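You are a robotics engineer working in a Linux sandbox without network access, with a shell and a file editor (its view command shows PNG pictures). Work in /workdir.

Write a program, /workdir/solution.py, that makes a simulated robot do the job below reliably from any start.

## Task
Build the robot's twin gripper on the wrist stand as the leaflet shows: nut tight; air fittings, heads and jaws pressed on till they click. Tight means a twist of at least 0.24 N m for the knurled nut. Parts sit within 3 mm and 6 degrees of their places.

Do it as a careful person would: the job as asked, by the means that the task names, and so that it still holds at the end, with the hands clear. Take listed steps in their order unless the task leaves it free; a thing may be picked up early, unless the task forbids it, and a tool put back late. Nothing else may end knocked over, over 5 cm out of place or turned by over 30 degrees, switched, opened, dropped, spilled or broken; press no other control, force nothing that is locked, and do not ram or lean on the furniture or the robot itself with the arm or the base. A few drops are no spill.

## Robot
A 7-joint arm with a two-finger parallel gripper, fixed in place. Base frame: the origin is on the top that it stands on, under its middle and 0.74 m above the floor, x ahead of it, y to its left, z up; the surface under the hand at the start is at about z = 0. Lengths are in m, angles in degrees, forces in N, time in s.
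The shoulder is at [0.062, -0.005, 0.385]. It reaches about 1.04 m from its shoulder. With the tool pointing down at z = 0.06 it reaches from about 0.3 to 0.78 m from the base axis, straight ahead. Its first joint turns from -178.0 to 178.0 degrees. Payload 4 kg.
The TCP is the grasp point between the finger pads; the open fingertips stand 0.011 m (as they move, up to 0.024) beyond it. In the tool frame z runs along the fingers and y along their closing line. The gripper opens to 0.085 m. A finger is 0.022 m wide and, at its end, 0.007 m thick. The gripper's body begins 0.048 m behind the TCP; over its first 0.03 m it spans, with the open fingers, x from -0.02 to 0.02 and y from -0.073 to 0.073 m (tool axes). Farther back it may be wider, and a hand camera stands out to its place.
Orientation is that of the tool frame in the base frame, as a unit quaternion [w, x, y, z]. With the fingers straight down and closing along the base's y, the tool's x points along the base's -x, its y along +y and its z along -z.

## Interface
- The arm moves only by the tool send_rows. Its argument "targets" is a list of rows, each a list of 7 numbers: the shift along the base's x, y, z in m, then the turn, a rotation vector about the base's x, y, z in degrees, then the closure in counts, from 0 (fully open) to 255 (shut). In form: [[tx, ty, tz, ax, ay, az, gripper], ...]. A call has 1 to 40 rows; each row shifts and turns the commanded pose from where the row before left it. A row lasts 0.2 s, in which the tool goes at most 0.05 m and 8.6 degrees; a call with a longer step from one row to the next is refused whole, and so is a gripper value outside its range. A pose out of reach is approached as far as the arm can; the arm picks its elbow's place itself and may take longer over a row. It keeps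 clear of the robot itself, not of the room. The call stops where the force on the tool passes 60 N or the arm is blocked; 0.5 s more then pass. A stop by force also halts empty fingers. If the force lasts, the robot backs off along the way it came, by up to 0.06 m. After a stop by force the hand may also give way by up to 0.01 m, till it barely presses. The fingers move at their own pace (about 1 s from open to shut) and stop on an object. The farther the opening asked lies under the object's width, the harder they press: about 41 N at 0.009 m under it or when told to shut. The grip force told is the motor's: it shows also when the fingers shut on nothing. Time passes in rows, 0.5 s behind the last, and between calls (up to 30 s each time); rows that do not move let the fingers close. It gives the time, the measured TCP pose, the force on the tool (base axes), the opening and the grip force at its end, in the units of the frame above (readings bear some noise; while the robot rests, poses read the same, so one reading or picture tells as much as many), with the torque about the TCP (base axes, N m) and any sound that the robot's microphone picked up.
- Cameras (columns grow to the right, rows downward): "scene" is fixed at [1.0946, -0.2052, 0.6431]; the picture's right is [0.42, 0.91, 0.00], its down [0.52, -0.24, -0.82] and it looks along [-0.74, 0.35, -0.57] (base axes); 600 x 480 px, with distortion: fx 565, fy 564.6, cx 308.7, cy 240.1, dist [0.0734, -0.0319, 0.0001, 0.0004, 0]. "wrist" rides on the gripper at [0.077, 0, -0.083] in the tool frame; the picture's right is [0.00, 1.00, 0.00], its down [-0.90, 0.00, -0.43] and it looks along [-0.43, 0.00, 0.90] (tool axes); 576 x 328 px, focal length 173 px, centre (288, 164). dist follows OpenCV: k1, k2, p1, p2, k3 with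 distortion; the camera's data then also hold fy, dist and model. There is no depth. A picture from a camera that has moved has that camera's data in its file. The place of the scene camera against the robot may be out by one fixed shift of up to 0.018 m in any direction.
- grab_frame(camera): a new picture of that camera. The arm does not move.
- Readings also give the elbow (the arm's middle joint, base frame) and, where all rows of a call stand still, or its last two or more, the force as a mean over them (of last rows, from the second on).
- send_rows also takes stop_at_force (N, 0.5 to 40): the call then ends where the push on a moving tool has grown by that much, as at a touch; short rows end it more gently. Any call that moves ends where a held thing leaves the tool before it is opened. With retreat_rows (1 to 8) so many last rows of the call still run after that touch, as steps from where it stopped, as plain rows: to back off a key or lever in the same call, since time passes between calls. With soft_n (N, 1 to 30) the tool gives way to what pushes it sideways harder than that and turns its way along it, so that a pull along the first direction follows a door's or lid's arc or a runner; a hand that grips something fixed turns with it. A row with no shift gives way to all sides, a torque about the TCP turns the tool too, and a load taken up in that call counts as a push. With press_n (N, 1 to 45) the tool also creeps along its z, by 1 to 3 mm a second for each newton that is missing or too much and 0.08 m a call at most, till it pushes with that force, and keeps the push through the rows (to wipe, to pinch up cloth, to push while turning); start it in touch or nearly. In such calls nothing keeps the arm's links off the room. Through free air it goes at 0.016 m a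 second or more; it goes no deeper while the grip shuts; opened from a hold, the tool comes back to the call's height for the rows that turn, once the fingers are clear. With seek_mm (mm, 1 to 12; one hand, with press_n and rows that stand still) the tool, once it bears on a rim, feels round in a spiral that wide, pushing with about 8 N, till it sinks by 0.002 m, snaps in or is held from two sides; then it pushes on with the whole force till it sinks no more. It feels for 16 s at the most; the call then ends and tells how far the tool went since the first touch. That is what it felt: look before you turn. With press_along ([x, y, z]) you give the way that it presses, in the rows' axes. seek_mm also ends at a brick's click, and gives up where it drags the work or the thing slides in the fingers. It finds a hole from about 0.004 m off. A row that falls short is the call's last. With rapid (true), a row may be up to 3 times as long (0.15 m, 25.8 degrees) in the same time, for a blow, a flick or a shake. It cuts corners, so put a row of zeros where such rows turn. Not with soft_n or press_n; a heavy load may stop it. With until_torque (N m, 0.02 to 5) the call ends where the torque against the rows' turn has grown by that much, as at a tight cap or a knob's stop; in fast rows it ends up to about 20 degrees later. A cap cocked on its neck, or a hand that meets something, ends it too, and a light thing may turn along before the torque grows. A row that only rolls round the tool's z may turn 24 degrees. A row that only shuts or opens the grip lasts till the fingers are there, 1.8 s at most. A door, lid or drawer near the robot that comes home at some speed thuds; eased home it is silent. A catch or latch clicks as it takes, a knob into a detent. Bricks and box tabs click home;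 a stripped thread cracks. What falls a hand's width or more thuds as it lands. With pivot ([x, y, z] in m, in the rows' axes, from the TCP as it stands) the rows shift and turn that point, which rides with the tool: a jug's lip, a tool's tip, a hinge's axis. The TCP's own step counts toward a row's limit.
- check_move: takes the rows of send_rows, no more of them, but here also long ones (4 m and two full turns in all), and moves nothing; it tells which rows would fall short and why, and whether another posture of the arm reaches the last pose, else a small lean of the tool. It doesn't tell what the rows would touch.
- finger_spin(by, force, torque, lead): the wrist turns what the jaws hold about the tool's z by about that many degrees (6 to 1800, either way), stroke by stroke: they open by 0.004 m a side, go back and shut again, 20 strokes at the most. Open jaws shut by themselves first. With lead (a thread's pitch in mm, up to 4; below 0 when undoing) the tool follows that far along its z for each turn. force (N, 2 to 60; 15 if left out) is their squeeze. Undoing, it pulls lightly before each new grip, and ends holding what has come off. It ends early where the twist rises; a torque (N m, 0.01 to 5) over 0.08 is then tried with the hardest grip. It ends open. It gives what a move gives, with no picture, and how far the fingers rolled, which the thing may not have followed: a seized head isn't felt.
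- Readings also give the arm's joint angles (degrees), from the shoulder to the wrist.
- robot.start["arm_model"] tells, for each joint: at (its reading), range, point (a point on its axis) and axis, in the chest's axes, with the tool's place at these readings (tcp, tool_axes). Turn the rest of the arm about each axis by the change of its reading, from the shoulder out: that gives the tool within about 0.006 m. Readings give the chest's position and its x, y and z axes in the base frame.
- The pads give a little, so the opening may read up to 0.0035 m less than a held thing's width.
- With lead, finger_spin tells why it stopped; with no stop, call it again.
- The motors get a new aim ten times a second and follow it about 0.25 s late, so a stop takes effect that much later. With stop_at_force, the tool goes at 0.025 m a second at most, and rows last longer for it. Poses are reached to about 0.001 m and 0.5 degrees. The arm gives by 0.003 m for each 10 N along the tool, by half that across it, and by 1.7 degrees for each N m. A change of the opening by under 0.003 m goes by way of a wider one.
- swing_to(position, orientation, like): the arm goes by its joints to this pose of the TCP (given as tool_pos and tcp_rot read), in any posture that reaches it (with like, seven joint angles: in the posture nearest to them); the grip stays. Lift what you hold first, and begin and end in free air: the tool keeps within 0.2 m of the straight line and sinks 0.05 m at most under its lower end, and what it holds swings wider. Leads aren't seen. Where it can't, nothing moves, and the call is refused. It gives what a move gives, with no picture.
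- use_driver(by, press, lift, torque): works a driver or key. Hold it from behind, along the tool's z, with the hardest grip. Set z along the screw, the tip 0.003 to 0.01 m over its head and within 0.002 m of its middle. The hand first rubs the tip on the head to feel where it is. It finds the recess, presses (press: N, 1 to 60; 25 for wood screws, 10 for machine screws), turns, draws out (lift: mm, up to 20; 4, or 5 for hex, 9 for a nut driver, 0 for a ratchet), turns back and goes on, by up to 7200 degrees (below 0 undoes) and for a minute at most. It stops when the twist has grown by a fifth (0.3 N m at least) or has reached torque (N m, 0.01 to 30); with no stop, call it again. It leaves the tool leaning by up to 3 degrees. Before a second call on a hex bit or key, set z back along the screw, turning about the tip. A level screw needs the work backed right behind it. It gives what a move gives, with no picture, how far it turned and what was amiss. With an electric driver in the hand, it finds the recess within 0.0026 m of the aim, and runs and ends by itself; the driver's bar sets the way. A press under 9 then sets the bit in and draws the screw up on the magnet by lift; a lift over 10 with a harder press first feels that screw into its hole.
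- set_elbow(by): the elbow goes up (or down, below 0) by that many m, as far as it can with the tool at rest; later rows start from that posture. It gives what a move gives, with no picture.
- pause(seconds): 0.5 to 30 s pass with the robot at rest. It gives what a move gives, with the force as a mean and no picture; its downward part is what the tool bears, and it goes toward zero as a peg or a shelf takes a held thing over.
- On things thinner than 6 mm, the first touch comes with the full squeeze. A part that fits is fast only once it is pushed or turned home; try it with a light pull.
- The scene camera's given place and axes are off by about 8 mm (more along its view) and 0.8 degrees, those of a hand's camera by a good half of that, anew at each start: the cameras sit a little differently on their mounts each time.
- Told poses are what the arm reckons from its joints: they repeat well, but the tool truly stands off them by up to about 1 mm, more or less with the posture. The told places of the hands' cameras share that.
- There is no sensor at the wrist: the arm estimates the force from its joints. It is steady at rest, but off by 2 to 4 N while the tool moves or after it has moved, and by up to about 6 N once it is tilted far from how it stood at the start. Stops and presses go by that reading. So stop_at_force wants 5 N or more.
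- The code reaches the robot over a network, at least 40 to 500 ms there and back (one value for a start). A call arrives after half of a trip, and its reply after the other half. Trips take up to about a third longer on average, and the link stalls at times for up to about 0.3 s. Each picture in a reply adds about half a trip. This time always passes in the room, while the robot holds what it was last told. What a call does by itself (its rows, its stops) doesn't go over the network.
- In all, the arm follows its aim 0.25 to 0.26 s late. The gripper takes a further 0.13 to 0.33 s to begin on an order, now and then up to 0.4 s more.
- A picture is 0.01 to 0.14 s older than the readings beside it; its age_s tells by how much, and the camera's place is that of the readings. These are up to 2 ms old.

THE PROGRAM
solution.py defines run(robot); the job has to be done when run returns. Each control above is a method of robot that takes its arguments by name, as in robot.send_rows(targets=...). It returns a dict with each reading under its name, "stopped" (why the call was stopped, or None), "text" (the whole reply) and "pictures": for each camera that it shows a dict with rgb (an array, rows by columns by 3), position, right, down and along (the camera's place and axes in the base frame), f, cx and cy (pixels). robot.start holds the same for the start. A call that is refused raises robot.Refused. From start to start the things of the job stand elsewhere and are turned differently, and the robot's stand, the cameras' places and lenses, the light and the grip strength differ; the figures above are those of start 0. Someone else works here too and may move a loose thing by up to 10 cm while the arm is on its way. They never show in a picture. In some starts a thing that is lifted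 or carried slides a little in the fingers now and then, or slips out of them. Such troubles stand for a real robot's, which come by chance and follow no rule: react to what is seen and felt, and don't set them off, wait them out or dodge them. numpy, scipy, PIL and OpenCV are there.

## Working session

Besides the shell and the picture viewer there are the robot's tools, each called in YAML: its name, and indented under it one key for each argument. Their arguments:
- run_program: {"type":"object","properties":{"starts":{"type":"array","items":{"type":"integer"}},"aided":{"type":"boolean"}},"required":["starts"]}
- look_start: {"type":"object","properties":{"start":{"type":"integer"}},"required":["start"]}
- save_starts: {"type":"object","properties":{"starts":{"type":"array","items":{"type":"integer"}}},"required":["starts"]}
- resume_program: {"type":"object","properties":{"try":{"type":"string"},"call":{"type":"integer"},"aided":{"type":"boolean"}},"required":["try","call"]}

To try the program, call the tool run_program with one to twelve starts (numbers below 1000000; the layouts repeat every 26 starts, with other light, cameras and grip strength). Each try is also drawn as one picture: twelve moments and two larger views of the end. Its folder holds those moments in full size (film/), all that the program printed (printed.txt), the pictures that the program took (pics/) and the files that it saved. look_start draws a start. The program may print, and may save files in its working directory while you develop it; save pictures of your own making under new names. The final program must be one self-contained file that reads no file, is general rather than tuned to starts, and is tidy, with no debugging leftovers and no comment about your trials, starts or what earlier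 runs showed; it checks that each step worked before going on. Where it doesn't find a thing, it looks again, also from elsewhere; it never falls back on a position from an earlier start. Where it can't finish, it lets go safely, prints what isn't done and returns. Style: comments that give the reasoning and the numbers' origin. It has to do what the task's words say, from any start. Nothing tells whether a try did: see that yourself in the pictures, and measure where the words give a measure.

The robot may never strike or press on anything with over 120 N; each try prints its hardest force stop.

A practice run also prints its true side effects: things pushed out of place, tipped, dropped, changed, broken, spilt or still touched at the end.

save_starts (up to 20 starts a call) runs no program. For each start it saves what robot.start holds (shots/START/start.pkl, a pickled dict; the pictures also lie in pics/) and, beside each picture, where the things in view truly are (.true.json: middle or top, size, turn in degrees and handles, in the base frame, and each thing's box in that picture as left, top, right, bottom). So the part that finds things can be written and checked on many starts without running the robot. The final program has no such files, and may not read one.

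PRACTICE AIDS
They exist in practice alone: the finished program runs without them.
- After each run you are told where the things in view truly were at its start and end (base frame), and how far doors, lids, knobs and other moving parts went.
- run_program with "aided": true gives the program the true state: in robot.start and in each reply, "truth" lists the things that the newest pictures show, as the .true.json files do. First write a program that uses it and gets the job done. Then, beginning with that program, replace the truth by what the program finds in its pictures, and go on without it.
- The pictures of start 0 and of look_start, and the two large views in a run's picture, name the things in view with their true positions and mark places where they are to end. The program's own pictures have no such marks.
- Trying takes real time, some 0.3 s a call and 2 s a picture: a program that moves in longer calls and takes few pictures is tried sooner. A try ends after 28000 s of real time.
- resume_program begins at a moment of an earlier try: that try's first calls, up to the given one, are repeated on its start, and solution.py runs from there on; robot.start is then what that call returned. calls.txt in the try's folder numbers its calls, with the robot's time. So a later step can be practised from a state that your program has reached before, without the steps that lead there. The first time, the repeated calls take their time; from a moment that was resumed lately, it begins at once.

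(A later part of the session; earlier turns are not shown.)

run_program:
  starts: [197,198,199,201,202,203,204,205,206,207]
  aided: true

```text
start 197: the program ran to its end; ended at 1281 s after 701 calls; force stops 0; side effects: none; picture: runs/031_start197/film.png
truly, at the start (base frame, m): thick dowel middle [0.533, 0.192, 0.016], turned 44.0 degrees; thin dowel middle [0.603, 0.179, 0.016], turned 100.0 degrees; carrier bar middle [0.025, 0.462, 0.011], turned 78.0 degrees; thick washer middle [0.532, 0.035, 0.005], turned -10.0 degrees; knurled nut middle [0.352, 0.119, 0.011], turned 152.0 degrees; air fitting middle [0.471, 0.243, 0.019], turned -19.0 degrees; air fitting middle [0.538, 0.416, 0.019], turned 86.0 degrees; blue gripper head middle [0.427, 0.364, 0.028], turned 126.0 degrees; black vee jaw middle [0.274, 0.238, 0.022], turned -143.0 degrees; black vee jaw middle [0.04, 0.3, 0.022], turned 16.0 degrees; orange gripper head middle [0.872, 0.178, 0.028], turned -19.0 degrees; white vee jaw middle [0.567, 0.279, 0.022], turned 119.0 degrees; white vee jaw middle [0.664, 0.433, 0.022], turned 61.0 degrees
truly, at the end (base frame, m): thin dowel middle [0.431, 0.245, 0.063], turned 119.0 degrees; carrier bar middle [0.4, 0.244, 0.071], turned 0.0 degrees; thick washer middle [0.4, 0.244, 0.077], turned 30.0 degrees; knurled nut middle [0.4, 0.245, 0.102], turned 171.0 degrees; air fitting middle [0.513, 0.244, 0.081], turned -61.0 degrees; air fitting middle [0.287, 0.245, 0.081], turned 89.0 degrees; blue gripper head middle [0.331, 0.245, 0.1], turned 180.0 degrees; black vee jaw middle [0.33, 0.217, 0.138], turned 0.0 degrees; black vee jaw middle [0.331, 0.273, 0.138], turned 0.0 degrees; orange gripper head middle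 [0.469, 0.244, 0.1], turned 0.0 degrees; white vee jaw middle [0.468, 0.216, 0.138], turned 0.0 degrees; white vee jaw middle [0.469, 0.272, 0.138], turned 0.0 degrees; dowel holder middle [0.67, 0.35, 0.008], turned 0.0 degrees; leaflet middle [0.382, 0.547, 0.133], turned 3.0 degrees
Trying again: the thick washer slipped out of the fingers.
Trying again: the air fitting slipped out of the fingers.
Trying again: the orange gripper head slipped out of the fingers.
Trying again: the black vee jaw slipped out of the fingers.
Trying again: the black vee jaw slipped out of the fingers.
Trying again: the grasp on the black vee jaw failed.
Trying again: the black vee jaw slipped out of the fingers.
Trying again: the white vee jaw slipped out of the fingers.
calls 700 t 1281 cpu 179 seated 13 catches 8 unheard 0

start 198: the program ran to its end; ended at 1332 s after 626 calls; force stops 0; side effects: none; picture: runs/031_start198/film.png
truly, at the start (base frame, m): thick dowel middle [0.503, 0.339, 0.016], turned -23.0 degrees; thin dowel middle [0.339, -0.139, 0.016], turned -132.0 degrees; carrier bar middle [0.759, 0.504, 0.011], turned -111.0 degrees; thick washer middle [0.545, 0.069, 0.005], turned -168.0 degrees; knurled nut middle [0.644, 0.349, 0.011], turned -97.0 degrees; air fitting middle [0.435, -0.072, 0.019], turned -128.0 degrees; air fitting middle [0.356, 0.124, 0.019], turned 40.0 degrees; blue gripper head middle [0.597, 0.398, 0.028], turned 129.0 degrees; black vee jaw middle [0.571, 0.321, 0.022], turned -26.0 degrees; black vee jaw middle [0.567, 0.511, 0.022], turned 66.0 degrees; orange gripper head middle [0.378, 0.295, 0.028], turned 70.0 degrees; white vee jaw middle [0.367, 0.189, 0.022], turned 145.0 degrees; white vee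 jaw middle [0.526, -0.032, 0.022], turned 36.0 degrees; leaflet middle [0.789, 0.091, 0.133], turned -132.0 degrees; dowel holder middle [0.41, -0.014, 0.008], turned -135.0 degrees
truly, at the end (base frame, m): thick dowel middle [0.549, 0.273, 0.063], turned -135.0 degrees; thin dowel middle [0.505, 0.229, 0.063], turned 164.0 degrees; carrier bar middle [0.527, 0.252, 0.071], turned -135.0 degrees; thick washer middle [0.527, 0.251, 0.077], turned -154.0 degrees; knurled nut middle [0.527, 0.251, 0.102], turned -118.0 degrees; air fitting middle [0.44, 0.421, 0.008], turned 170.0 degrees; air fitting middle [0.465, 0.192, 0.008], turned 118.0 degrees; blue gripper head middle [0.597, 0.399, 0.028], turned 130.0 degrees; black vee jaw middle [0.32, 0.442, 0.022], turned 10.0 degrees; black vee jaw middle [0.567, 0.511, 0.022], turned 66.0 degrees; orange gripper head middle [0.358, 0.316, 0.028], turned 71.0 degrees; white vee jaw middle [0.219, 0.302, 0.022], turned 170.0 degrees; white vee jaw middle [0.526, -0.032, 0.022], turned 36.0 degrees; dowel holder middle [0.41, -0.014, 0.008], turned -135.0 degrees
Trying again: the thick dowel slipped out of the fingers.
Trying again: the thin dowel slipped out of the fingers.
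Trying again: the thin dowel slipped out of the fingers.
Trying again: the carrier bar slipped out of the fingers.
Trying again: the air fitting slipped out of the fingers.
Trying again: the air fitting was hemmed in.
Trying again: the air fitting was hemmed in.
Trying again: the air fitting was hemmed in.
Trying again: the air fitting was hemmed in.
Trying again: the air fitting was hemmed in.
Trying again: the air fitting was hemmed in.
Trying again: the air fitting was hemmed in.
Trying again: the air fitting was hemmed in.
Trying again: the air fitting was hemmed in.
Trying again: the air fitting was hemmed in.
Trying again: the air fitting was hemmed in.
Trying again: the air fitting was hemmed in.
Trying again: the air fitting was hemmed in.
Trying again: the air fitting was hemmed in.
Trying again: the air fitting was hemmed in.
FAIL Stuck("the air fitting couldn't be fitted")
calls 626 t 1332 cpu 256 seated 5 catches 0 unheard 0

start 199: the program ran to its end; ended at 1086 s after 573 calls; force stops 0; side effects: none; picture: runs/031_start199/film.png
truly, at the start (base frame, m): thick dowel middle [0.196, -0.493, 0.016], turned 76.0 degrees; thin dowel middle [0.069, -0.669, 0.016], turned 119.0 degrees; carrier bar middle [0.235, -0.15, 0.011], turned -89.0 degrees; thick washer middle [0.02, -0.448, 0.005], turned 16.0 degrees; knurled nut middle [0.281, -0.381, 0.011], turned 63.0 degrees; air fitting middle [0.127, -0.645, 0.019], turned 98.0 degrees; air fitting middle [0.045, -0.521, 0.019], turned 76.0 degrees; blue gripper head middle [0.27, -0.483, 0.028], turned 105.0 degrees; black vee jaw middle [-0.034, -0.4, 0.022], turned -137.0 degrees; black vee jaw middle [0.005, -0.267, 0.022], turned 58.0 degrees; orange gripper head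 middle [0.16, -0.779, 0.028], turned 34.0 degrees; white vee jaw middle [0.091, -0.505, 0.022], turned -13.0 degrees; white vee jaw middle [0.171, -0.568, 0.022], turned -120.0 degrees; leaflet middle [0.453, -0.383, 0.133], turned -93.0 degrees; dowel holder middle [0.25, -0.67, 0.008], turned -90.0 degrees
truly, at the end (base frame, m): thick dowel middle [0.145, -0.37, 0.063], turned 89.0 degrees; thin dowel middle [0.144, -0.431, 0.063], turned 121.0 degrees; carrier bar middle [0.144, -0.401, 0.071], turned -90.0 degrees; thick washer middle [0.145, -0.4, 0.077], turned 34.0 degrees; knurled nut middle [0.145, -0.4, 0.102], turned 46.0 degrees; air fitting middle [0.145, -0.288, 0.081], turned 164.0 degrees; air fitting middle [0.144, -0.514, 0.081], turned 105.0 degrees; blue gripper head middle [0.145, -0.332, 0.1], turned 90.0 degrees; black vee jaw middle [0.173, -0.332, 0.138], turned -90.0 degrees; black vee jaw middle [0.117, -0.331, 0.138], turned 90.0 degrees; orange gripper head middle [0.144, -0.47, 0.1], turned 90.0 degrees; white vee jaw middle [0.116, -0.469, 0.138], turned 91.0 degrees; white vee jaw middle [0.172, -0.47, 0.138], turned -90.0 degrees; dowel holder middle [0.25, -0.67, 0.008], turned -90.0 degrees; leaflet middle [0.453, -0.383, 0.133], turned -93.0 degrees
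Trying again: the carrier bar slipped out of the fingers.
Trying again: the carrier bar slipped out of the fingers.
Trying again: the air fitting slipped out of the fingers.
Trying again: the air fitting slipped out of the fingers.
Trying again: the air fitting slipped out of the fingers.
Trying again: the air fitting slipped out of the fingers.
Trying again: the air fitting slipped out of the fingers.
calls 573 t 1086 cpu 177 seated 13 catches 8 unheard 0

start 201: the program ran to its end; ended at 757 s after 442 calls; force stops 0; side effects: none; picture: runs/031_start201/film.png
truly, at the start (base frame, m): thick dowel middle [0.704, 0.015, 0.016], turned 139.0 degrees; thin dowel middle [0.579, 0.063, 0.016], turned 148.0 degrees; carrier bar middle [0.144, 0.312, 0.011], turned -1.0 degrees; thick washer middle [0.332, 0.178, 0.005], turned -17.0 degrees; knurled nut middle [0.344, 0.318, 0.011], turned 159.0 degrees; air fitting middle [0.825, 0.144, 0.019], turned 38.0 degrees; air fitting middle [0.601, 0.14, 0.019], turned -25.0 degrees; blue gripper head middle [0.493, 0.014, 0.028], turned 164.0 degrees; black vee jaw middle [0.444, 0.325, 0.022], turned -11.0 degrees; black vee jaw middle [0.193, 0.223, 0.022], turned 80.0 degrees; orange gripper head middle [0.922, 0.184, 0.028], turned -26.0 degrees; white vee jaw middle [0.643, 0.224, 0.022], turned 79.0 degrees; white vee jaw middle [0.74, 0.14, 0.022], turned 61.0 degrees; leaflet middle [0.515, 0.482, 0.133], turned -2.0 degrees; dowel holder middle [0.72, 0.3, 0.008], turned 0.0 degrees
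truly, at the end (base frame, m): thick dowel middle [0.419, 0.195, 0.063], turned 164.0 degrees; thin dowel middle [0.481, 0.195, 0.063], turned 163.0 degrees; carrier bar middle [0.45, 0.195, 0.071], turned 0.0 degrees; thick washer middle [0.45, 0.195, 0.077], turned 51.0 degrees; knurled nut middle [0.45, 0.195, 0.102], turned 132.0 degrees; air fitting middle [0.563, 0.196, 0.081], turned 50.0 degrees; air fitting middle [0.337, 0.194, 0.081], turned 30.0 degrees; blue gripper head middle [0.381, 0.194, 0.1], turned -180.0 degrees; black vee jaw middle [0.381, 0.166, 0.138], turned 0.0 degrees; black vee jaw middle [0.381, 0.222, 0.138], turned 180.0 degrees; orange gripper head middle [0.519, 0.195, 0.1], turned 0.0 degrees; white vee jaw middle [0.52, 0.167, 0.138], turned 0.0 degrees; white vee jaw middle [0.519, 0.223, 0.138], turned -180.0 degrees; leaflet middle [0.515, 0.482, 0.133], turned -2.0 degrees; dowel holder middle [0.72, 0.3, 0.008], turned 0.0 degrees
Trying again: the thick washer slipped out of the fingers.
Trying again: the air fitting slipped out of the fingers.
Trying again: the white vee jaw slipped out of the fingers.
Trying again: the white vee jaw was hemmed in.
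calls 442 t 757 cpu 117 seated 13 catches 8 unheard 0

start 202: the program ran to its end; ended at 732 s after 407 calls; force stops 0; side effects: none; picture: runs/031_start202/film.png
truly, at the start (base frame, m): thick dowel middle [0.561, -0.124, 0.016], turned 115.0 degrees; thin dowel middle [0.505, 0.142, 0.016], turned -121.0 degrees; carrier bar middle [0.773, 0.531, 0.011], turned -102.0 degrees; thick washer middle [0.404, 0.17, 0.005], turned 24.0 degrees; knurled nut middle [0.613, 0.342, 0.011], turned 143.0 degrees; air fitting middle [0.462, 0.328, 0.019], turned -3.0 degrees; air fitting middle [0.645, 0.207, 0.019], turned 28.0 degrees; blue gripper head middle [0.578, 0.398, 0.028], turned -52.0 degrees; black vee jaw middle [0.653, 0.378, 0.022], turned 145.0 degrees; black vee jaw middle [0.745, 0.306, 0.022], turned 53.0 degrees; orange gripper head middle [0.2, 0.148, 0.028], turned 129.0 degrees; white vee jaw middle [0.468, 0.116, 0.022], turned 117.0 degrees; white vee jaw middle [0.37, 0.3, 0.022], turned 170.0 degrees
truly, at the end (base frame, m): thick dowel middle [0.549, 0.273, 0.063], turned 170.0 degrees; thin dowel middle [0.505, 0.229, 0.063], turned -121.0 degrees; carrier bar middle [0.527, 0.251, 0.071], turned -135.0 degrees; thick washer middle [0.527, 0.251, 0.077], turned 31.0 degrees; knurled nut middle [0.527, 0.251, 0.102], turned 148.0 degrees; air fitting middle [0.607, 0.331, 0.081], turned -9.0 degrees; air fitting middle [0.447, 0.172, 0.081], turned 16.0 degrees; blue gripper head middle [0.576, 0.3, 0.1], turned -135.0 degrees; black vee jaw middle [0.556, 0.32, 0.138], turned 45.0 degrees; black vee jaw middle [0.596, 0.28, 0.138], turned 44.0 degrees; orange gripper head middle [0.478, 0.203, 0.1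], turned 45.0 degrees; white vee jaw middle [0.498, 0.183, 0.138], turned -135.0 degrees; white vee jaw middle [0.459, 0.222, 0.138], turned -135.0 degrees; leaflet middle [0.742, 0.055, 0.133], turned -130.0 degrees; dowel holder middle [0.41, -0.014, 0.008], turned -135.0 degrees
Trying again: the orange gripper head slipped out of the fingers.
calls 407 t 732 cpu 111 seated 13 catches 8 unheard 0

start 203: the program ran to its end; ended at 796 s after 459 calls; force stops 0; side effects: none; picture: runs/031_start203/film.png
truly, at the start (base frame, m): thick dowel middle [0.258, 0.138, 0.016], turned 79.0 degrees; thin dowel middle [0.515, -0.101, 0.016], turned 99.0 degrees; carrier bar middle [0.176, 0.341, 0.011], turned 110.0 degrees; thick washer middle [0.46, -0.185, 0.005], turned -69.0 degrees; knurled nut middle [0.283, 0.061, 0.011], turned 176.0 degrees; air fitting middle [0.724, -0.104, 0.019], turned 24.0 degrees; air fitting middle [0.792, -0.115, 0.019], turned -147.0 degrees; blue gripper head middle [0.231, -0.1, 0.028], turned -22.0 degrees; black vee jaw middle [0.297, -0.048, 0.022], turned -24.0 degrees; black vee jaw middle [0.342, 0.13, 0.022], turned 123.0 degrees; orange gripper head middle [0.751, -0.266, 0.028], turned 114.0 degrees; white vee jaw middle [0.599, -0.274, 0.022], turned 105.0 degrees; white vee jaw middle [0.496, -0.259, 0.022], turned -61.0 degrees
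truly, at the end (base frame, m): thick dowel middle [0.364, -0.017, 0.063], turned 70.0 degrees; thin dowel middle [0.408, -0.061, 0.063], turned 103.0 degrees; carrier bar middle [0.386, -0.039, 0.071], turned -44.0 degrees; thick washer middle [0.386, -0.039, 0.077], turned -28.0 degrees; knurled nut middle [0.385, -0.039, 0.102], turned 145.0 degrees; air fitting middle [0.304, 0.04, 0.081], turned 41.0 degrees; air fitting middle [0.467, -0.117, 0.081], turned -158.0 degrees; blue gripper head middle [0.336, 0.009, 0.1], turned 136.0 degrees; black vee jaw middle [0.317, -0.011, 0.138], turned 136.0 degrees; black vee jaw middle [0.355, 0.03, 0.138], turned 135.0 degrees; orange gripper head middle [0.435, -0.087, 0.1], turned 136.0 degrees; white vee jaw middle [0.455, -0.066, 0.138], turned 135.0 degrees; white vee jaw middle [0.416, -0.107, 0.138], turned -44.0 degrees; dowel holder middle [0.651, -0.156, 0.008], turned -45.0 degrees; leaflet middle [0.612, 0.169, 0.133], turned -45.0 degrees
Trying again: the thick washer slipped out of the fingers.
Trying again: the air fitting slipped out of the fingers.
Trying again: the white vee jaw slipped out of the fingers.
calls 459 t 796 cpu 123 seated 13 catches 8 unheard 0

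start 204: the program ran to its end; ended at 986 s after 491 calls; force stops 0; side effects: none; picture: runs/031_start204/film.png
truly, at the start (base frame, m): thick dowel middle [0.103, -0.618, 0.016], turned 7.0 degrees; thin dowel middle [-0.034, -0.477, 0.016], turned 67.0 degrees; carrier bar middle [0.225, -0.092, 0.011], turned -81.0 degrees; thick washer middle [0.053, -0.559, 0.005], turned -122.0 degrees; knurled nut middle [0.157, -0.468, 0.011], turned -39.0 degrees; air fitting middle [0.049, -0.368, 0.019], turned 83.0 degrees; air fitting middle [0.371, -0.57, 0.019], turned 98.0 degrees; blue gripper head middle [0.123, -0.15, 0.028], turned -74.0 degrees; black vee jaw middle [0.258, -0.289, 0.022], turned 171.0 degrees; black vee jaw middle [0.049, -0.242, 0.022], turned 3.0 degrees; orange gripper head middle [0.444, -0.681, 0.028], turned 132.0 degrees; white vee jaw middle [0.136, -0.752, 0.022], turned 57.0 degrees; white vee jaw middle [0.191, -0.532, 0.022], turned -133.0 degrees; leaflet middle [0.438, -0.326, 0.133], turned -96.0 degrees
truly, at the end (base frame, m): thick dowel middle [0.145, -0.319, 0.063], turned 29.0 degrees; thin dowel middle [0.145, -0.381, 0.063], turned 90.0 degrees; carrier bar middle [0.145, -0.35, 0.071], turned -90.0 degrees; thick washer middle [0.145, -0.35, 0.077], turned -104.0 degrees; knurled nut middle [0.145, -0.35, 0.102], turned -34.0 degrees; air fitting middle [0.145, -0.237, 0.081], turned 112.0 degrees; air fitting middle [0.144, -0.463, 0.081], turned 82.0 degrees; blue gripper head middle [0.145, -0.281, 0.1], turned -90.0 degrees; black vee jaw middle [0.117, -0.281, 0.138], turned 90.0 degrees; black vee jaw middle [0.173, -0.281, 0.138], turned 89.0 degrees; orange gripper head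 middle [0.144, -0.419, 0.1], turned 90.0 degrees; white vee jaw middle [0.172, -0.419, 0.138], turned -90.0 degrees; white vee jaw middle [0.116, -0.419, 0.138], turned -90.0 degrees; leaflet middle [0.438, -0.326, 0.133], turned -96.0 degrees; dowel holder middle [0.25, -0.62, 0.008], turned -90.0 degrees
Trying again: the carrier bar isn't where it was seen.
Trying again: the carrier bar isn't where it was seen.
Trying again: the orange gripper head slipped out of the fingers.
Trying again: the white vee jaw slipped out of the fingers.
Trying again: the white vee jaw isn't where it was seen.
Trying again: the white vee jaw slipped out of the fingers.
Trying again: the white vee jaw slipped out of the fingers.
calls 491 t 986 cpu 140 seated 13 catches 8 unheard 0

start 205: the program ran to its end; ended at 1119 s after 607 calls; force stops 0; side effects: none; picture: runs/031_start205/film.png
truly, at the start (base frame, m): thick dowel middle [0.668, 0.26, 0.016], turned -87.0 degrees; thin dowel middle [0.781, 0.554, 0.016], turned -30.0 degrees; carrier bar middle [0.3, 0.26, 0.011], turned 35.0 degrees; thick washer middle [0.549, 0.07, 0.005], turned -162.0 degrees; knurled nut middle [0.633, 0.151, 0.011], turned -1.0 degrees; air fitting middle [0.736, 0.542, 0.019], turned 23.0 degrees; air fitting middle [0.552, 0.283, 0.019], turned -74.0 degrees; blue gripper head middle [0.35, 0.077, 0.028], turned -70.0 degrees; black vee jaw middle [0.351, 0.199, 0.022], turned -62.0 degrees; black vee jaw middle [0.397, 0.164, 0.022], turned -14.0 degrees; orange gripper head middle [0.6, 0.384, 0.028], turned 164.0 degrees; white vee jaw middle [0.613, 0.283, 0.022], turned 23.0 degrees; white vee jaw middle [0.576, 0.628, 0.022], turned -10.0 degrees; leaflet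 middle [0.253, 0.473, 0.133], turned 45.0 degrees
truly, at the end (base frame, m): thin dowel middle [0.485, 0.266, 0.063], turned -21.0 degrees; carrier bar middle [0.463, 0.244, 0.071], turned 45.0 degrees; thick washer middle [0.463, 0.244, 0.077], turned -135.0 degrees; knurled nut middle [0.463, 0.244, 0.102], turned -39.0 degrees; air fitting middle [0.543, 0.324, 0.081], turned 10.0 degrees; air fitting middle [0.383, 0.164, 0.081], turned -84.0 degrees; blue gripper head middle [0.415, 0.195, 0.1], turned -135.0 degrees; black vee jaw middle [0.434, 0.175, 0.138], turned -135.0 degrees; black vee jaw middle [0.395, 0.215, 0.138], turned -135.0 degrees; orange gripper head middle [0.512, 0.293, 0.1], turned 46.0 degrees; white vee jaw middle [0.532, 0.273, 0.138], turned 46.0 degrees; white vee jaw middle [0.492, 0.312, 0.138], turned 45.0 degrees; dowel holder middle [0.58, 0.509, 0.008], turned 45.0 degrees; leaflet middle [0.253, 0.473, 0.133], turned 45.0 degrees
Trying again: the knurled nut slipped out of the fingers.
Trying again: the knurled nut slipped out of the fingers.
Trying again: the knurled nut slipped out of the fingers.
Trying again: the orange gripper head slipped out of the fingers.
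Trying again: the black vee jaw slipped out of the fingers.
Trying again: the black vee jaw isn't where it was seen.
Trying again: the black vee jaw isn't where it was seen.
Trying again: the black vee jaw isn't where it was seen.
Trying again: the black vee jaw isn't where it was seen.
Trying again: the black vee jaw isn't where it was seen.
Trying again: the black vee jaw isn't where it was seen.
Trying again: the black vee jaw slipped out of the fingers.
calls 607 t 1119 cpu 157 seated 13 catches 8 unheard 0

start 206: the program ran to its end; ended at 1661 s after 852 calls; force stops 0; side effects: grip air is still touched; picture: runs/031_start206/film.png
truly, at the start (base frame, m): thick dowel middle [0.653, 0.12, 0.016], turned 1.0 degrees; thin dowel middle [0.736, 0.243, 0.016], turned -168.0 degrees; carrier bar middle [0.166, 0.267, 0.011], turned -2.0 degrees; thick washer middle [0.581, 0.203, 0.005], turned 0.0 degrees; knurled nut middle [0.373, 0.286, 0.011], turned -176.0 degrees; air fitting middle [0.879, 0.24, 0.019], turned -69.0 degrees; air fitting middle [0.625, 0.033, 0.019], turned 132.0 degrees; blue gripper head middle [0.396, 0.013, 0.028], turned -92.0 degrees; black vee jaw middle [0.17, 0.088, 0.022], turned 43.0 degrees; black vee jaw middle [0.289, 0.17, 0.022], turned 125.0 degrees; orange gripper head middle [0.505, 0.054, 0.028], turned 78.0 degrees; white vee jaw middle [0.568, 0.121, 0.022], turned 54.0 degrees; white vee jaw middle [0.514, 0.301, 0.022], turned 132.0 degrees
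truly, at the end (base frame, m): thick dowel middle [0.419, 0.195, 0.063], turned 31.0 degrees; thin dowel middle [0.481, 0.195, 0.063], turned -149.0 degrees; carrier bar middle [0.451, 0.195, 0.062], turned 1.0 degrees; thick washer middle [0.451, 0.195, 0.077], turned 1.0 degrees; knurled nut middle [0.45, 0.195, 0.102], turned 166.0 degrees; air fitting middle [0.879, 0.24, 0.019], turned -69.0 degrees; air fitting middle [0.338, 0.191, 0.103], turned -73.0 degrees; blue gripper head middle [0.461, -0.08, 0.028], turned -110.0 degrees; black vee jaw middle [0.17, 0.088, 0.022], turned 43.0 degrees; black vee jaw middle [0.18, 0.4, 0.022], turned 170.0 degrees; orange gripper head middle [0.505, 0.054, 0.028], turned 78.0 degrees; white vee jaw middle [0.568, 0.121, 0.022], turned 54.0 degrees; white vee jaw middle [0.511, 0.392, 0.022], turned 178.0 degrees; leaflet middle [0.507, 0.498, 0.133], turned -2.0 degrees; dowel holder middle [0.72, 0.3, 0.008], turned 0.0 degrees
Trying again: the carrier bar slipped out of the fingers.
Trying again: the air fitting slipped out of the fingers.
Trying again: the grasp on the air fitting failed.
Trying again: the air fitting won't go into its seat.
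Trying again: the air fitting won't go into its seat.
Trying again: the air fitting slipped out of the fingers.
Trying again: the air fitting won't go into its seat.
Trying again: the air fitting won't go into its seat.
Trying again: the air fitting won't go into its seat.
Trying again: the air fitting won't go into its seat.
Trying again: the air fitting slipped out of the fingers.
Trying again: the air fitting was hemmed in.
Trying again: the air fitting didn't stay in its seat.
Trying again: the air fitting won't go into its seat.
FAIL Stuck("the air fitting couldn't be fitted")
calls 852 t 1661 cpu 410 seated 5 catches 0 unheard 0

start 207: the program ran to its end; ended at 1286 s after 621 calls; force stops 0; side effects: none; picture: runs/031_start207/film.png
truly, at the start (base frame, m): thick dowel middle [0.712, 0.121, 0.016], turned -1.0 degrees; thin dowel middle [0.489, 0.419, 0.016], turned -122.0 degrees; carrier bar middle [0.916, 0.188, 0.011], turned -158.0 degrees; thick washer middle [0.512, 0.32, 0.005], turned -39.0 degrees; knurled nut middle [0.516, 0.102, 0.011], turned 146.0 degrees; air fitting middle [0.204, 0.247, 0.019], turned -39.0 degrees; air fitting middle [0.452, 0.234, 0.019], turned 31.0 degrees; blue gripper head middle [0.851, -0.002, 0.028], turned -136.0 degrees; black vee jaw middle [0.619, 0.101, 0.022], turned -75.0 degrees; black vee jaw middle [0.756, 0.209, 0.022], turned 35.0 degrees; orange gripper head middle [0.365, 0.25, 0.028], turned 140.0 degrees; white vee jaw middle [0.44, 0.18, 0.022], turned 132.0 degrees; white vee jaw middle [0.288, 0.327, 0.022], turned -80.0 degrees; leaflet middle [0.493, -0.089, 0.133], turned -179.0 degrees; dowel holder middle [0.28, 0.1, 0.008], turned -180.0 degrees
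truly, at the end (base frame, m): thick dowel middle [0.581, 0.205, 0.063], turned 1.0 degrees; thin dowel middle [0.519, 0.205, 0.063], turned 53.0 degrees; carrier bar middle [0.55, 0.205, 0.071], turned 179.0 degrees; thick washer middle [0.55, 0.205, 0.077], turned -55.0 degrees; knurled nut middle [0.55, 0.205, 0.102], turned 149.0 degrees; air fitting middle [0.437, 0.207, 0.081], turned -75.0 degrees; air fitting middle [0.663, 0.204, 0.081], turned 46.0 degrees; blue gripper head middle [0.619, 0.204, 0.1], turned 179.0 degrees; black vee jaw middle [0.619, 0.232, 0.138], turned 0.0 degrees; black vee jaw middle [0.618, 0.176, 0.138], turned 179.0 degrees; orange gripper head middle [0.481, 0.206, 0.1], turned 180.0 degrees; white vee jaw middle [0.481, 0.234, 0.138], turned -180.0 degrees; white vee jaw middle [0.48, 0.178, 0.138], turned 0.0 degrees; leaflet middle [0.493, -0.089, 0.133], turned -179.0 degrees; dowel holder middle [0.28, 0.1, 0.008], turned -180.0 degrees
Trying again: the thin dowel slipped out of the fingers.
Trying again: the thin dowel isn't where it was seen.
Trying again: the thick washer isn't where it was seen.
Trying again: the blue gripper head slipped out of the fingers.
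Trying again: the orange gripper head slipped out of the fingers.
Trying again: the black vee jaw slipped out of the fingers.
calls 621 t 1286 cpu 265 seated 13 catches 8 unheard 0
```

```bash
cd /workdir && python summ.py 031 | cut -c1-1100 | head -10; echo; grep -n -B3 -A22 "FORCED DROP carrier" runs/031_start206/log.txt | cut -c1-230 | head -60
```

```text
031_start197 | [74 180s] DROP air fitting; [119 258s] DROP thick washer; rec v31 #0 [493, 133, 0] up1.0  e[0.1, -0.3, 0.1]; [186 367s] DROP air fitting; rec v46 #0 [287, 247, 62] up1.0 TILT e[0.2, 0.4, -0.4]; [201 398s] pressed air fitting -4.0; [217 418s] POP air fitting; rec v54 #0 [393, -3, 8] up0.0  e[0.5, 0.2, 0.2]; grasped v56 air fitting sh0.54 e[1.3, 1.6, 0.4]; [334 610s] DROP orange head; rec v71 #0 [468, 245, 72] up1.0 TILT e[0.4, 0.1, -0.6]; [354 651s] pressed orange head -0.2; grasped v74 black jaw sh0.43 e[-1.0, -0.2, 0.0]; [367 671s] DROP black jaw; rec v78 #0 [437, 398, 14] up0.0  e[0.1, 0.9, 0.0]; rec v84 #0 [412, 70, 9] up-0.0  e[0.2, 0.4, 0.0]; grasped v86 black jaw sh0.43 e[-0.3, 0.7, 0.0]; [422 778s] hard black jaw; [442 812s] grasp on the black vee jaw failed.; rec v92 #0 [420, 69, 9] up-0.0  e[0.1, -0.2, 0.0]; [483 888s] DROP black jaw; rec v98 #0 [390, 137, 14] up-0.0  e[-0.0, 0.6, 0.0]; grasped v100 black jaw sh0.42 e[-0.5, 0.4, -0.1]; held v101 black jaw SLID [-1.0, 0.0, 0.2] 0.45/0.65 e[0.6, -0.7, -0.9]; [547 1013s] hard black jaw; [604 1111s] DROP white jaw
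031_start198 | [40 106s] DROP thick dowel; rec v13 #0 [636, 146, -2] up1.0 TILT e[0.6, -1.2, -1.6]; [78 188s] DROP thin dowel; rec v23 #0 [401, -87, 6] up0.0  e[-1.0, -0.3, 0.0]; grasped v28 thin dowel sh0.78 e[-0.3, -2.9, -1.8]; rec v32 #0 [503, 353, 6] up0.0  e[-0.9, -1.8, 0.0]; grasped v34 thin dowel sh0.65 e[-0.6, -2.1, -0.3]; held v35 thin dowel  [-1.3, 0.0, 1.1] 0.76/0.82 e[1.6, -2.4, 0.4]; [229 517s] DROP carrier bar; rec v55 #0 None; rec v58 #1 [625, 270, 14] up0.99 TILT e[]; rec v70 #0 [647, 346, 0] up1.0  e[-0.6, -0.8, 0.1]; [349 843s] DROP air fitting; rec v80 #0 [480, 200, 9] up-0.09 TILT e[-0.9, -1.7, -0.6]; grasped v82 white jaw sh0.88 e[0.0, -2.3, -0.2]; [385 922s] air fitting was hemmed in.; [407 960s] air fitting was hemmed in.; [423 987s] hard orange head; [428 994s] air fitting was hemmed in.; [449 1027s] air fitting was hemmed in.; [465 1054s] hard orange head; [470 1061s] air fitting was hemmed in.; [488 1091s] air fitting was hemmed in.; held v101 orange head  [0.0, 0.0, 0.0] 0.67/0.67 e[-0.2, -2.5, -0.6]; [506 1121s] air fitting was hemmed in.; [521 1147s] air 
031_start199 | [87 198s] DROP carrier bar; rec v27 #0 [234, -199, 0] up1.0  e[0.3, 0.1, -0.4]; [114 258s] DROP carrier bar; rec v33 #0 [210, -299, 5] up0.97 TILT e[0.5, 0.3, -0.1]; [189 410s] DROP air fitting; rec v51 #0 [135, -167, 8] up0.0  e[0.8, -0.1, 0.2]; rec v57 #0 [-86, -408, 8] up0.0  e[0.1, 0.5, 0.2]; [295 615s] DROP air fitting; rec v70 #0 [82, -522, 8] up0.0  e[-0.5, -0.7, 0.2]; [322 665s] DROP air fitting; rec v76 #0 [-50, -478, 8] up0.0  e[0.4, 0.4, 0.2]; [360 733s] DROP air fitting; rec v82 #0 [62, -454, 8] up0.0  e[0.5, -0.4, 0.2]; grasped v84 air fitting sh0.33 e[0.1, -0.2, 0.2]; [397 802s] hard air fitting; [522 1000s] pressed black jaw 0.1; [569 1080s] pressed white jaw 0.3
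031_start201 | [75 150s] DROP thick washer; rec v21 #0 [486, 114, 0] up1.0  e[-0.6, 0.0, 0.1]; [172 297s] DROP air fitting; rec v42 #0 [505, 179, 72] up1.0 TILT e[-0.3, -0.6, -0.1]; [326 536s] pressed black jaw 0.1; [342 558s] DROP white jaw; rec v75 #0 [574, 224, 9] up0.0  e[-0.7, 0.4, 0.0]; [369 635s] white vee jaw was hemmed in.; rec v79 #0 [590, 131, 9] up-0.0  e[-1.2, 0.2, 0.0]; grasped v85 white jaw sh0.7 e[-2.1, 0.4, -0.3]; [438 751s] pressed white jaw 0.4
031_start202 | rec v25 #0 [618, 465, 0] up1.0  e[-0.0, 0.6, -0.5]; [151 317s] hard carrier bar; grasped v37 thick washer sh0.11 e[-0.6, -0.6, -0.0]; [258 489s] hard blue head; [276 518s] DROP orange head; rec v62 #0 [479, 203, 73] up1.0 TILT e[0.1, -0.1, -0.5]; [304 574s] pressed orange head 0.3; [351 645s] pressed black jaw 0.8; [403 726s] pressed white jaw 0.8
031_start203 | [115 243s] DROP thick washer; rec v32 #0 [408, -69, 77] up0.94 TILT e[-0.6, -0.5, -0.6]; [171 336s] DROP air fitting; rec v46 #0 [666, -70, 8] up0.0  e[-0.2, 0.9, 0.2]; seat v63 blue head [-0.2, -2.1, -1.0, 0.5] 0.7; seat v71 black jaw [0.4, -2.0, -1.3, 0.7] 0.7; [367 652s] DROP white jaw; rec v82 #0 [474, -220, 9] up0.0  e[-0.0, -0.9, 0.0]; [455 790s] pressed white jaw -0.1
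031_start204 | [83 202s] carrier bar isn't where it was seen.; [87 207s] carrier bar isn't where it was seen.; held v23 carrier bar SLID [2.4, 0.0, 3.4] 0.22/0.65 e[-0.3, 0.7, 0.5]; [216 450s] DROP orange head; rec v53 #0 [-21, -623, 0] up1.0  e[-0.1, 0.8, -0.5]; [308 621s] pressed black jaw 0.2; [319 640s] DROP white jaw; rec v71 #0 [143, -464, 143] up-1.0 TILT e[-0.6, -0.4, 0.3]; [343 695s] white vee jaw isn't where it was seen.; [377 764s] DROP white jaw; rec v82 #0 [282, -402, 9] up0.0  e[-0.4, 0.4, 0.0]; [402 822s] DROP white jaw; rec v88 #0 [21, -515, 9] up0.0  e[-0.1, -0.5, 0.0]; [461 933s] hard white jaw; [487 979s] pressed white jaw -0.0
031_start205 | held v11 thick dowel  [0.4, 0.0, 0.4] 0.57/0.58 e[-1.9, 1.7, -0.2]; grasped v18 black jaw sh0.49 e[-1.1, 1.8, 0.1]; grasped v21 black jaw sh0.39 e[0.1, 2.1, 0.2]; held v22 black jaw  [-0.1, 0.0, -0.2] 0.52/0.53 e[1.3, 2.0, 0.5]; grasped v24 carrier bar sh0.4 e[-1.3, 1.8, -0.6]; held v29 thick washer  [0.5, 0.0, -0.8] 0.4/0.48 e[-0.4, 2.2, 0.2]; [141 296s] DROP knurled nut; rec v36 #0 [605, 173, 22] up-1.0  e[-0.9, 2.4, 0.1]; [172 357s] DROP knurled nut; rec v42 #0 [551, 52, 23] up-1.0 TILT e[-0.8, 1.9, 0.6]; grasped v44 knurled nut sh0.42 e[0.5, 1.7, 0.3]; [202 421s] DROP knurled nut; rec v48 #0 [522, 102, 0] up1.0  e[0.2, 1.6, 0.1]; grasped v50 knurled nut sh0.6 e[-0.0, 2.7, 0.2]; held v51 knurled nut  [0.2, 0.0, -0.2] 0.69/0.67 e[-0.9, 2.2, 0.6]; seat v55 air fitting [2.8, 0.4, -0.8, -0.1] 0.7; held v59 air fitting  [0.6, 0.0, 1.3] 0.51/0.54 e[-1.3, 1.8, 0.5]; [306 599s] DROP orange head; rec v70 #0 [751, 273, 0] up1.0  e[-1.2, 0.7, -0.5]; [358 689s] hard black jaw; [375 716s] DROP black jaw; rec v84 #0 [241, 92, 14] up0.0  e[-1.8, 2.5, 0.0]; [397 763s] black vee jaw
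031_start206 | [91 185s] DROP black jaw; [104 208s] DROP carrier bar; rec v31 #0 None; rec v38 #1 None; rec v45 #2 None; rec v52 #3 None; rec v55 #4 [401, 258, 15] up0.96 TILT e[0.3, -3.5, 7.4]; grasped v57 carrier bar sh0.57 e[0.9, -2.2, 7.5]; held v58 carrier bar  [-0.1, 0.0, 1.4] 0.47/0.52 e[0.7, -0.2, 7.8]; [236 650s] pressed carrier bar -0.8; [278 717s] DROP air fitting; rec v73 #0 [344, 312, 8] up0.0  e[-1.3, -0.7, 0.2]; [301 756s] grasp on the air fitting failed.; rec v78 #0 [374, 317, 8] up0.0  e[0.2, -0.5, 0.2]; [386 897s] air fitting won't go into its seat.; [391 908s] hard air fitting; [433 974s] air fitting won't go into its seat.; [438 985s] hard air fitting; [453 1008s] DROP air fitting; rec v102 #0 [338, 193, 62] up1.0 TILT e[0.1, 0.1, -0.9]; [468 1036s] pressed air fitting -3.6; seat v108 air fitting [1.1, -2.7, -0.6, 1.3] 0.7; [509 1099s] air fitting won't go into its seat.; [514 1109s] hard air fitting; seat v113 air fitting [1.1, -2.3, -0.8, 1.2] 0.7; seat v114 air fitting [0.9, -3.2, -1.0, 1.4] 0.7; seat v115 air fitting [0.6, -4.2, -0.7, 2.1] 0.7; [555 1174s] air
031_start207 | [49 113s] pressed thick dowel -0.6; [59 132s] DROP thin dowel; rec v21 #0 None; rec v24 #1 [504, 350, 5] up-0.06 TILT e[-0.1, 1.0, -1.8]; [102 224s] thin dowel isn't where it was seen.; rec v32 #0 None; rec v38 #1 [503, 350, 6] up0.0  e[-0.4, 1.2, 0.0]; [216 481s] thick washer isn't where it was seen.; [297 631s] DROP blue head; rec v79 #0 None; rec v86 #1 None; rec v93 #2 None; rec v96 #3 [638, 198, 90] up0.88 TILT e[-0.0, 0.5, -0.5]; [404 893s] hard blue head; [426 931s] DROP orange head; rec v107 #0 [481, 207, 74] up1.0 TILT e[-0.4, 0.1, -0.1]; [457 993s] pressed orange head -0.0; [493 1050s] DROP black jaw; rec v118 #0 [705, 219, 9] up-0.0  e[-0.2, 0.5, 0.0]; [547 1160s] hard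 black jaw; [574 1207s] pressed black jaw 0.4; [617 1279s] pressed white jaw 0.4

34-[99 197s] confirm v22 carrier bar [166.9 266.5   0.1] moved [-0.6  0.   0. ] err (array([ 0.3, -0.5, -0.4]), -0.3) cost 1.3 lean 0 spin -71 seat True w44 off0 pitch 0
35-[102 204s] closed 43.9 None F [ 1.9  0.9 -0.1] grip 32.7
36-[103 204s] grasped v23 [0. 0. 0.] 0.8 err (array([ 0.3, -0.3, -0.6]), -0.2)
37:[104 208s] FORCED DROP carrier bar [445.2 199.7 118.2]
38-[105 210s] PRINT Trying again: the carrier bar slipped out of the fingers.
39-[129 288s] recovered v31 carrier bar 0 None cpu 102
40-[147 369s] recovered v38 carrier bar 1 None cpu 160
41-[169 453s] recovered v45 carrier bar 2 None cpu 226
42-[192 542s] recovered v52 carrier bar 3 None cpu 298
43-[205 572s] recovered v55 carrier bar 4 (array([401.3, 258.4,  15.4]), 'up', [0.0, 0.29, 0.96], 'flat', np.False_, 'err', (array([ 0.3, -3.5,  7.4]), -0.3)) cpu 337
44-[212 613s] confirm v56 carrier bar [401.3 258.4  15.4] moved [0.5 0.6 0.8] err (array([ 0.8, -2.9,  8.2]), -0.4) cost 9.0 lean 17 spin -7 seat True w44 off-40 pitch 0
45-[215 620s] closed 43.9 None F [ 0.7  0.  -0.8] grip 32.7
46-[216 620s] grasped v57 [0. 0. 0.] 0.57 err (array([ 0.9, -2.2,  7.5]), -0.4)
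47-[222 626s] held v58 [0.  0.  0.3] 0.47  [-0.1  0.   1.4] 0.52 err (array([ 0.7, -0.2,  7.8]), 0.2)
48-[222 626s] seat v58 [ 0.1 -0.  -0.2  0. ] 0.7 held err (array([ 0.7, -0.2,  7.8]), 0.2)
49-[223 628s] push [-0.2 -0.5 39.5] aim [ 0.  0. 40.] F [ 0.3 -0.2 -3.5]  43.9
50-[224 634s] push [ 0.2 -0.8 -0.6] aim [ 0.  0. -4.] F [-0.1  0.   5.2]  43.9
51-[230 640s] height v59 [ 0.8 -0.8 -0.8] 0.52 err (array([0.3, 1.1, 8.4]), 0.1)
52-[236 650s] pressed [ 0.1 -0.1 -0.8] aim [ 0.   0.  -5.2] F [-0.9 -2.8  8.6]  18.7
53-[238 654s] STEP thick washer cpu 341
54-[242 660s] confirm v60 thick washer [580.  -80.    0.1] moved [-0.4  0.2  0. ] err (array([ 0.6, -0.8,  0.1]), 0) cost 1.8 lean 0 spin -26 seat True w30 off0 pitch 0
55-[245 666s] closed 30.0 None F [-0.7 -1.2 -0.2] grip 32.5
56-[246 666s] grasped v61 [0. 0. 0.] 0.75 err (array([-0. ,  0.2, -0.7]), 0)
57-[249 671s] held v62 [-0.1  0.   0.1] 0.78  [ 0.3  0.  -0.3] 0.84 err (array([ 0.3,  0.1, -0.8]), 0)
58-[249 671s] seat v62 [-0.2 -1.  -0.7  0.1] 0.7 held err (array([ 0.3,  0.1, -0.8]), 0)
59-[250 673s] push [-0.   0.4 28.4] aim [ 0.  0. 28.] F [ 0.5  0.3 -0.7]  30.0
```

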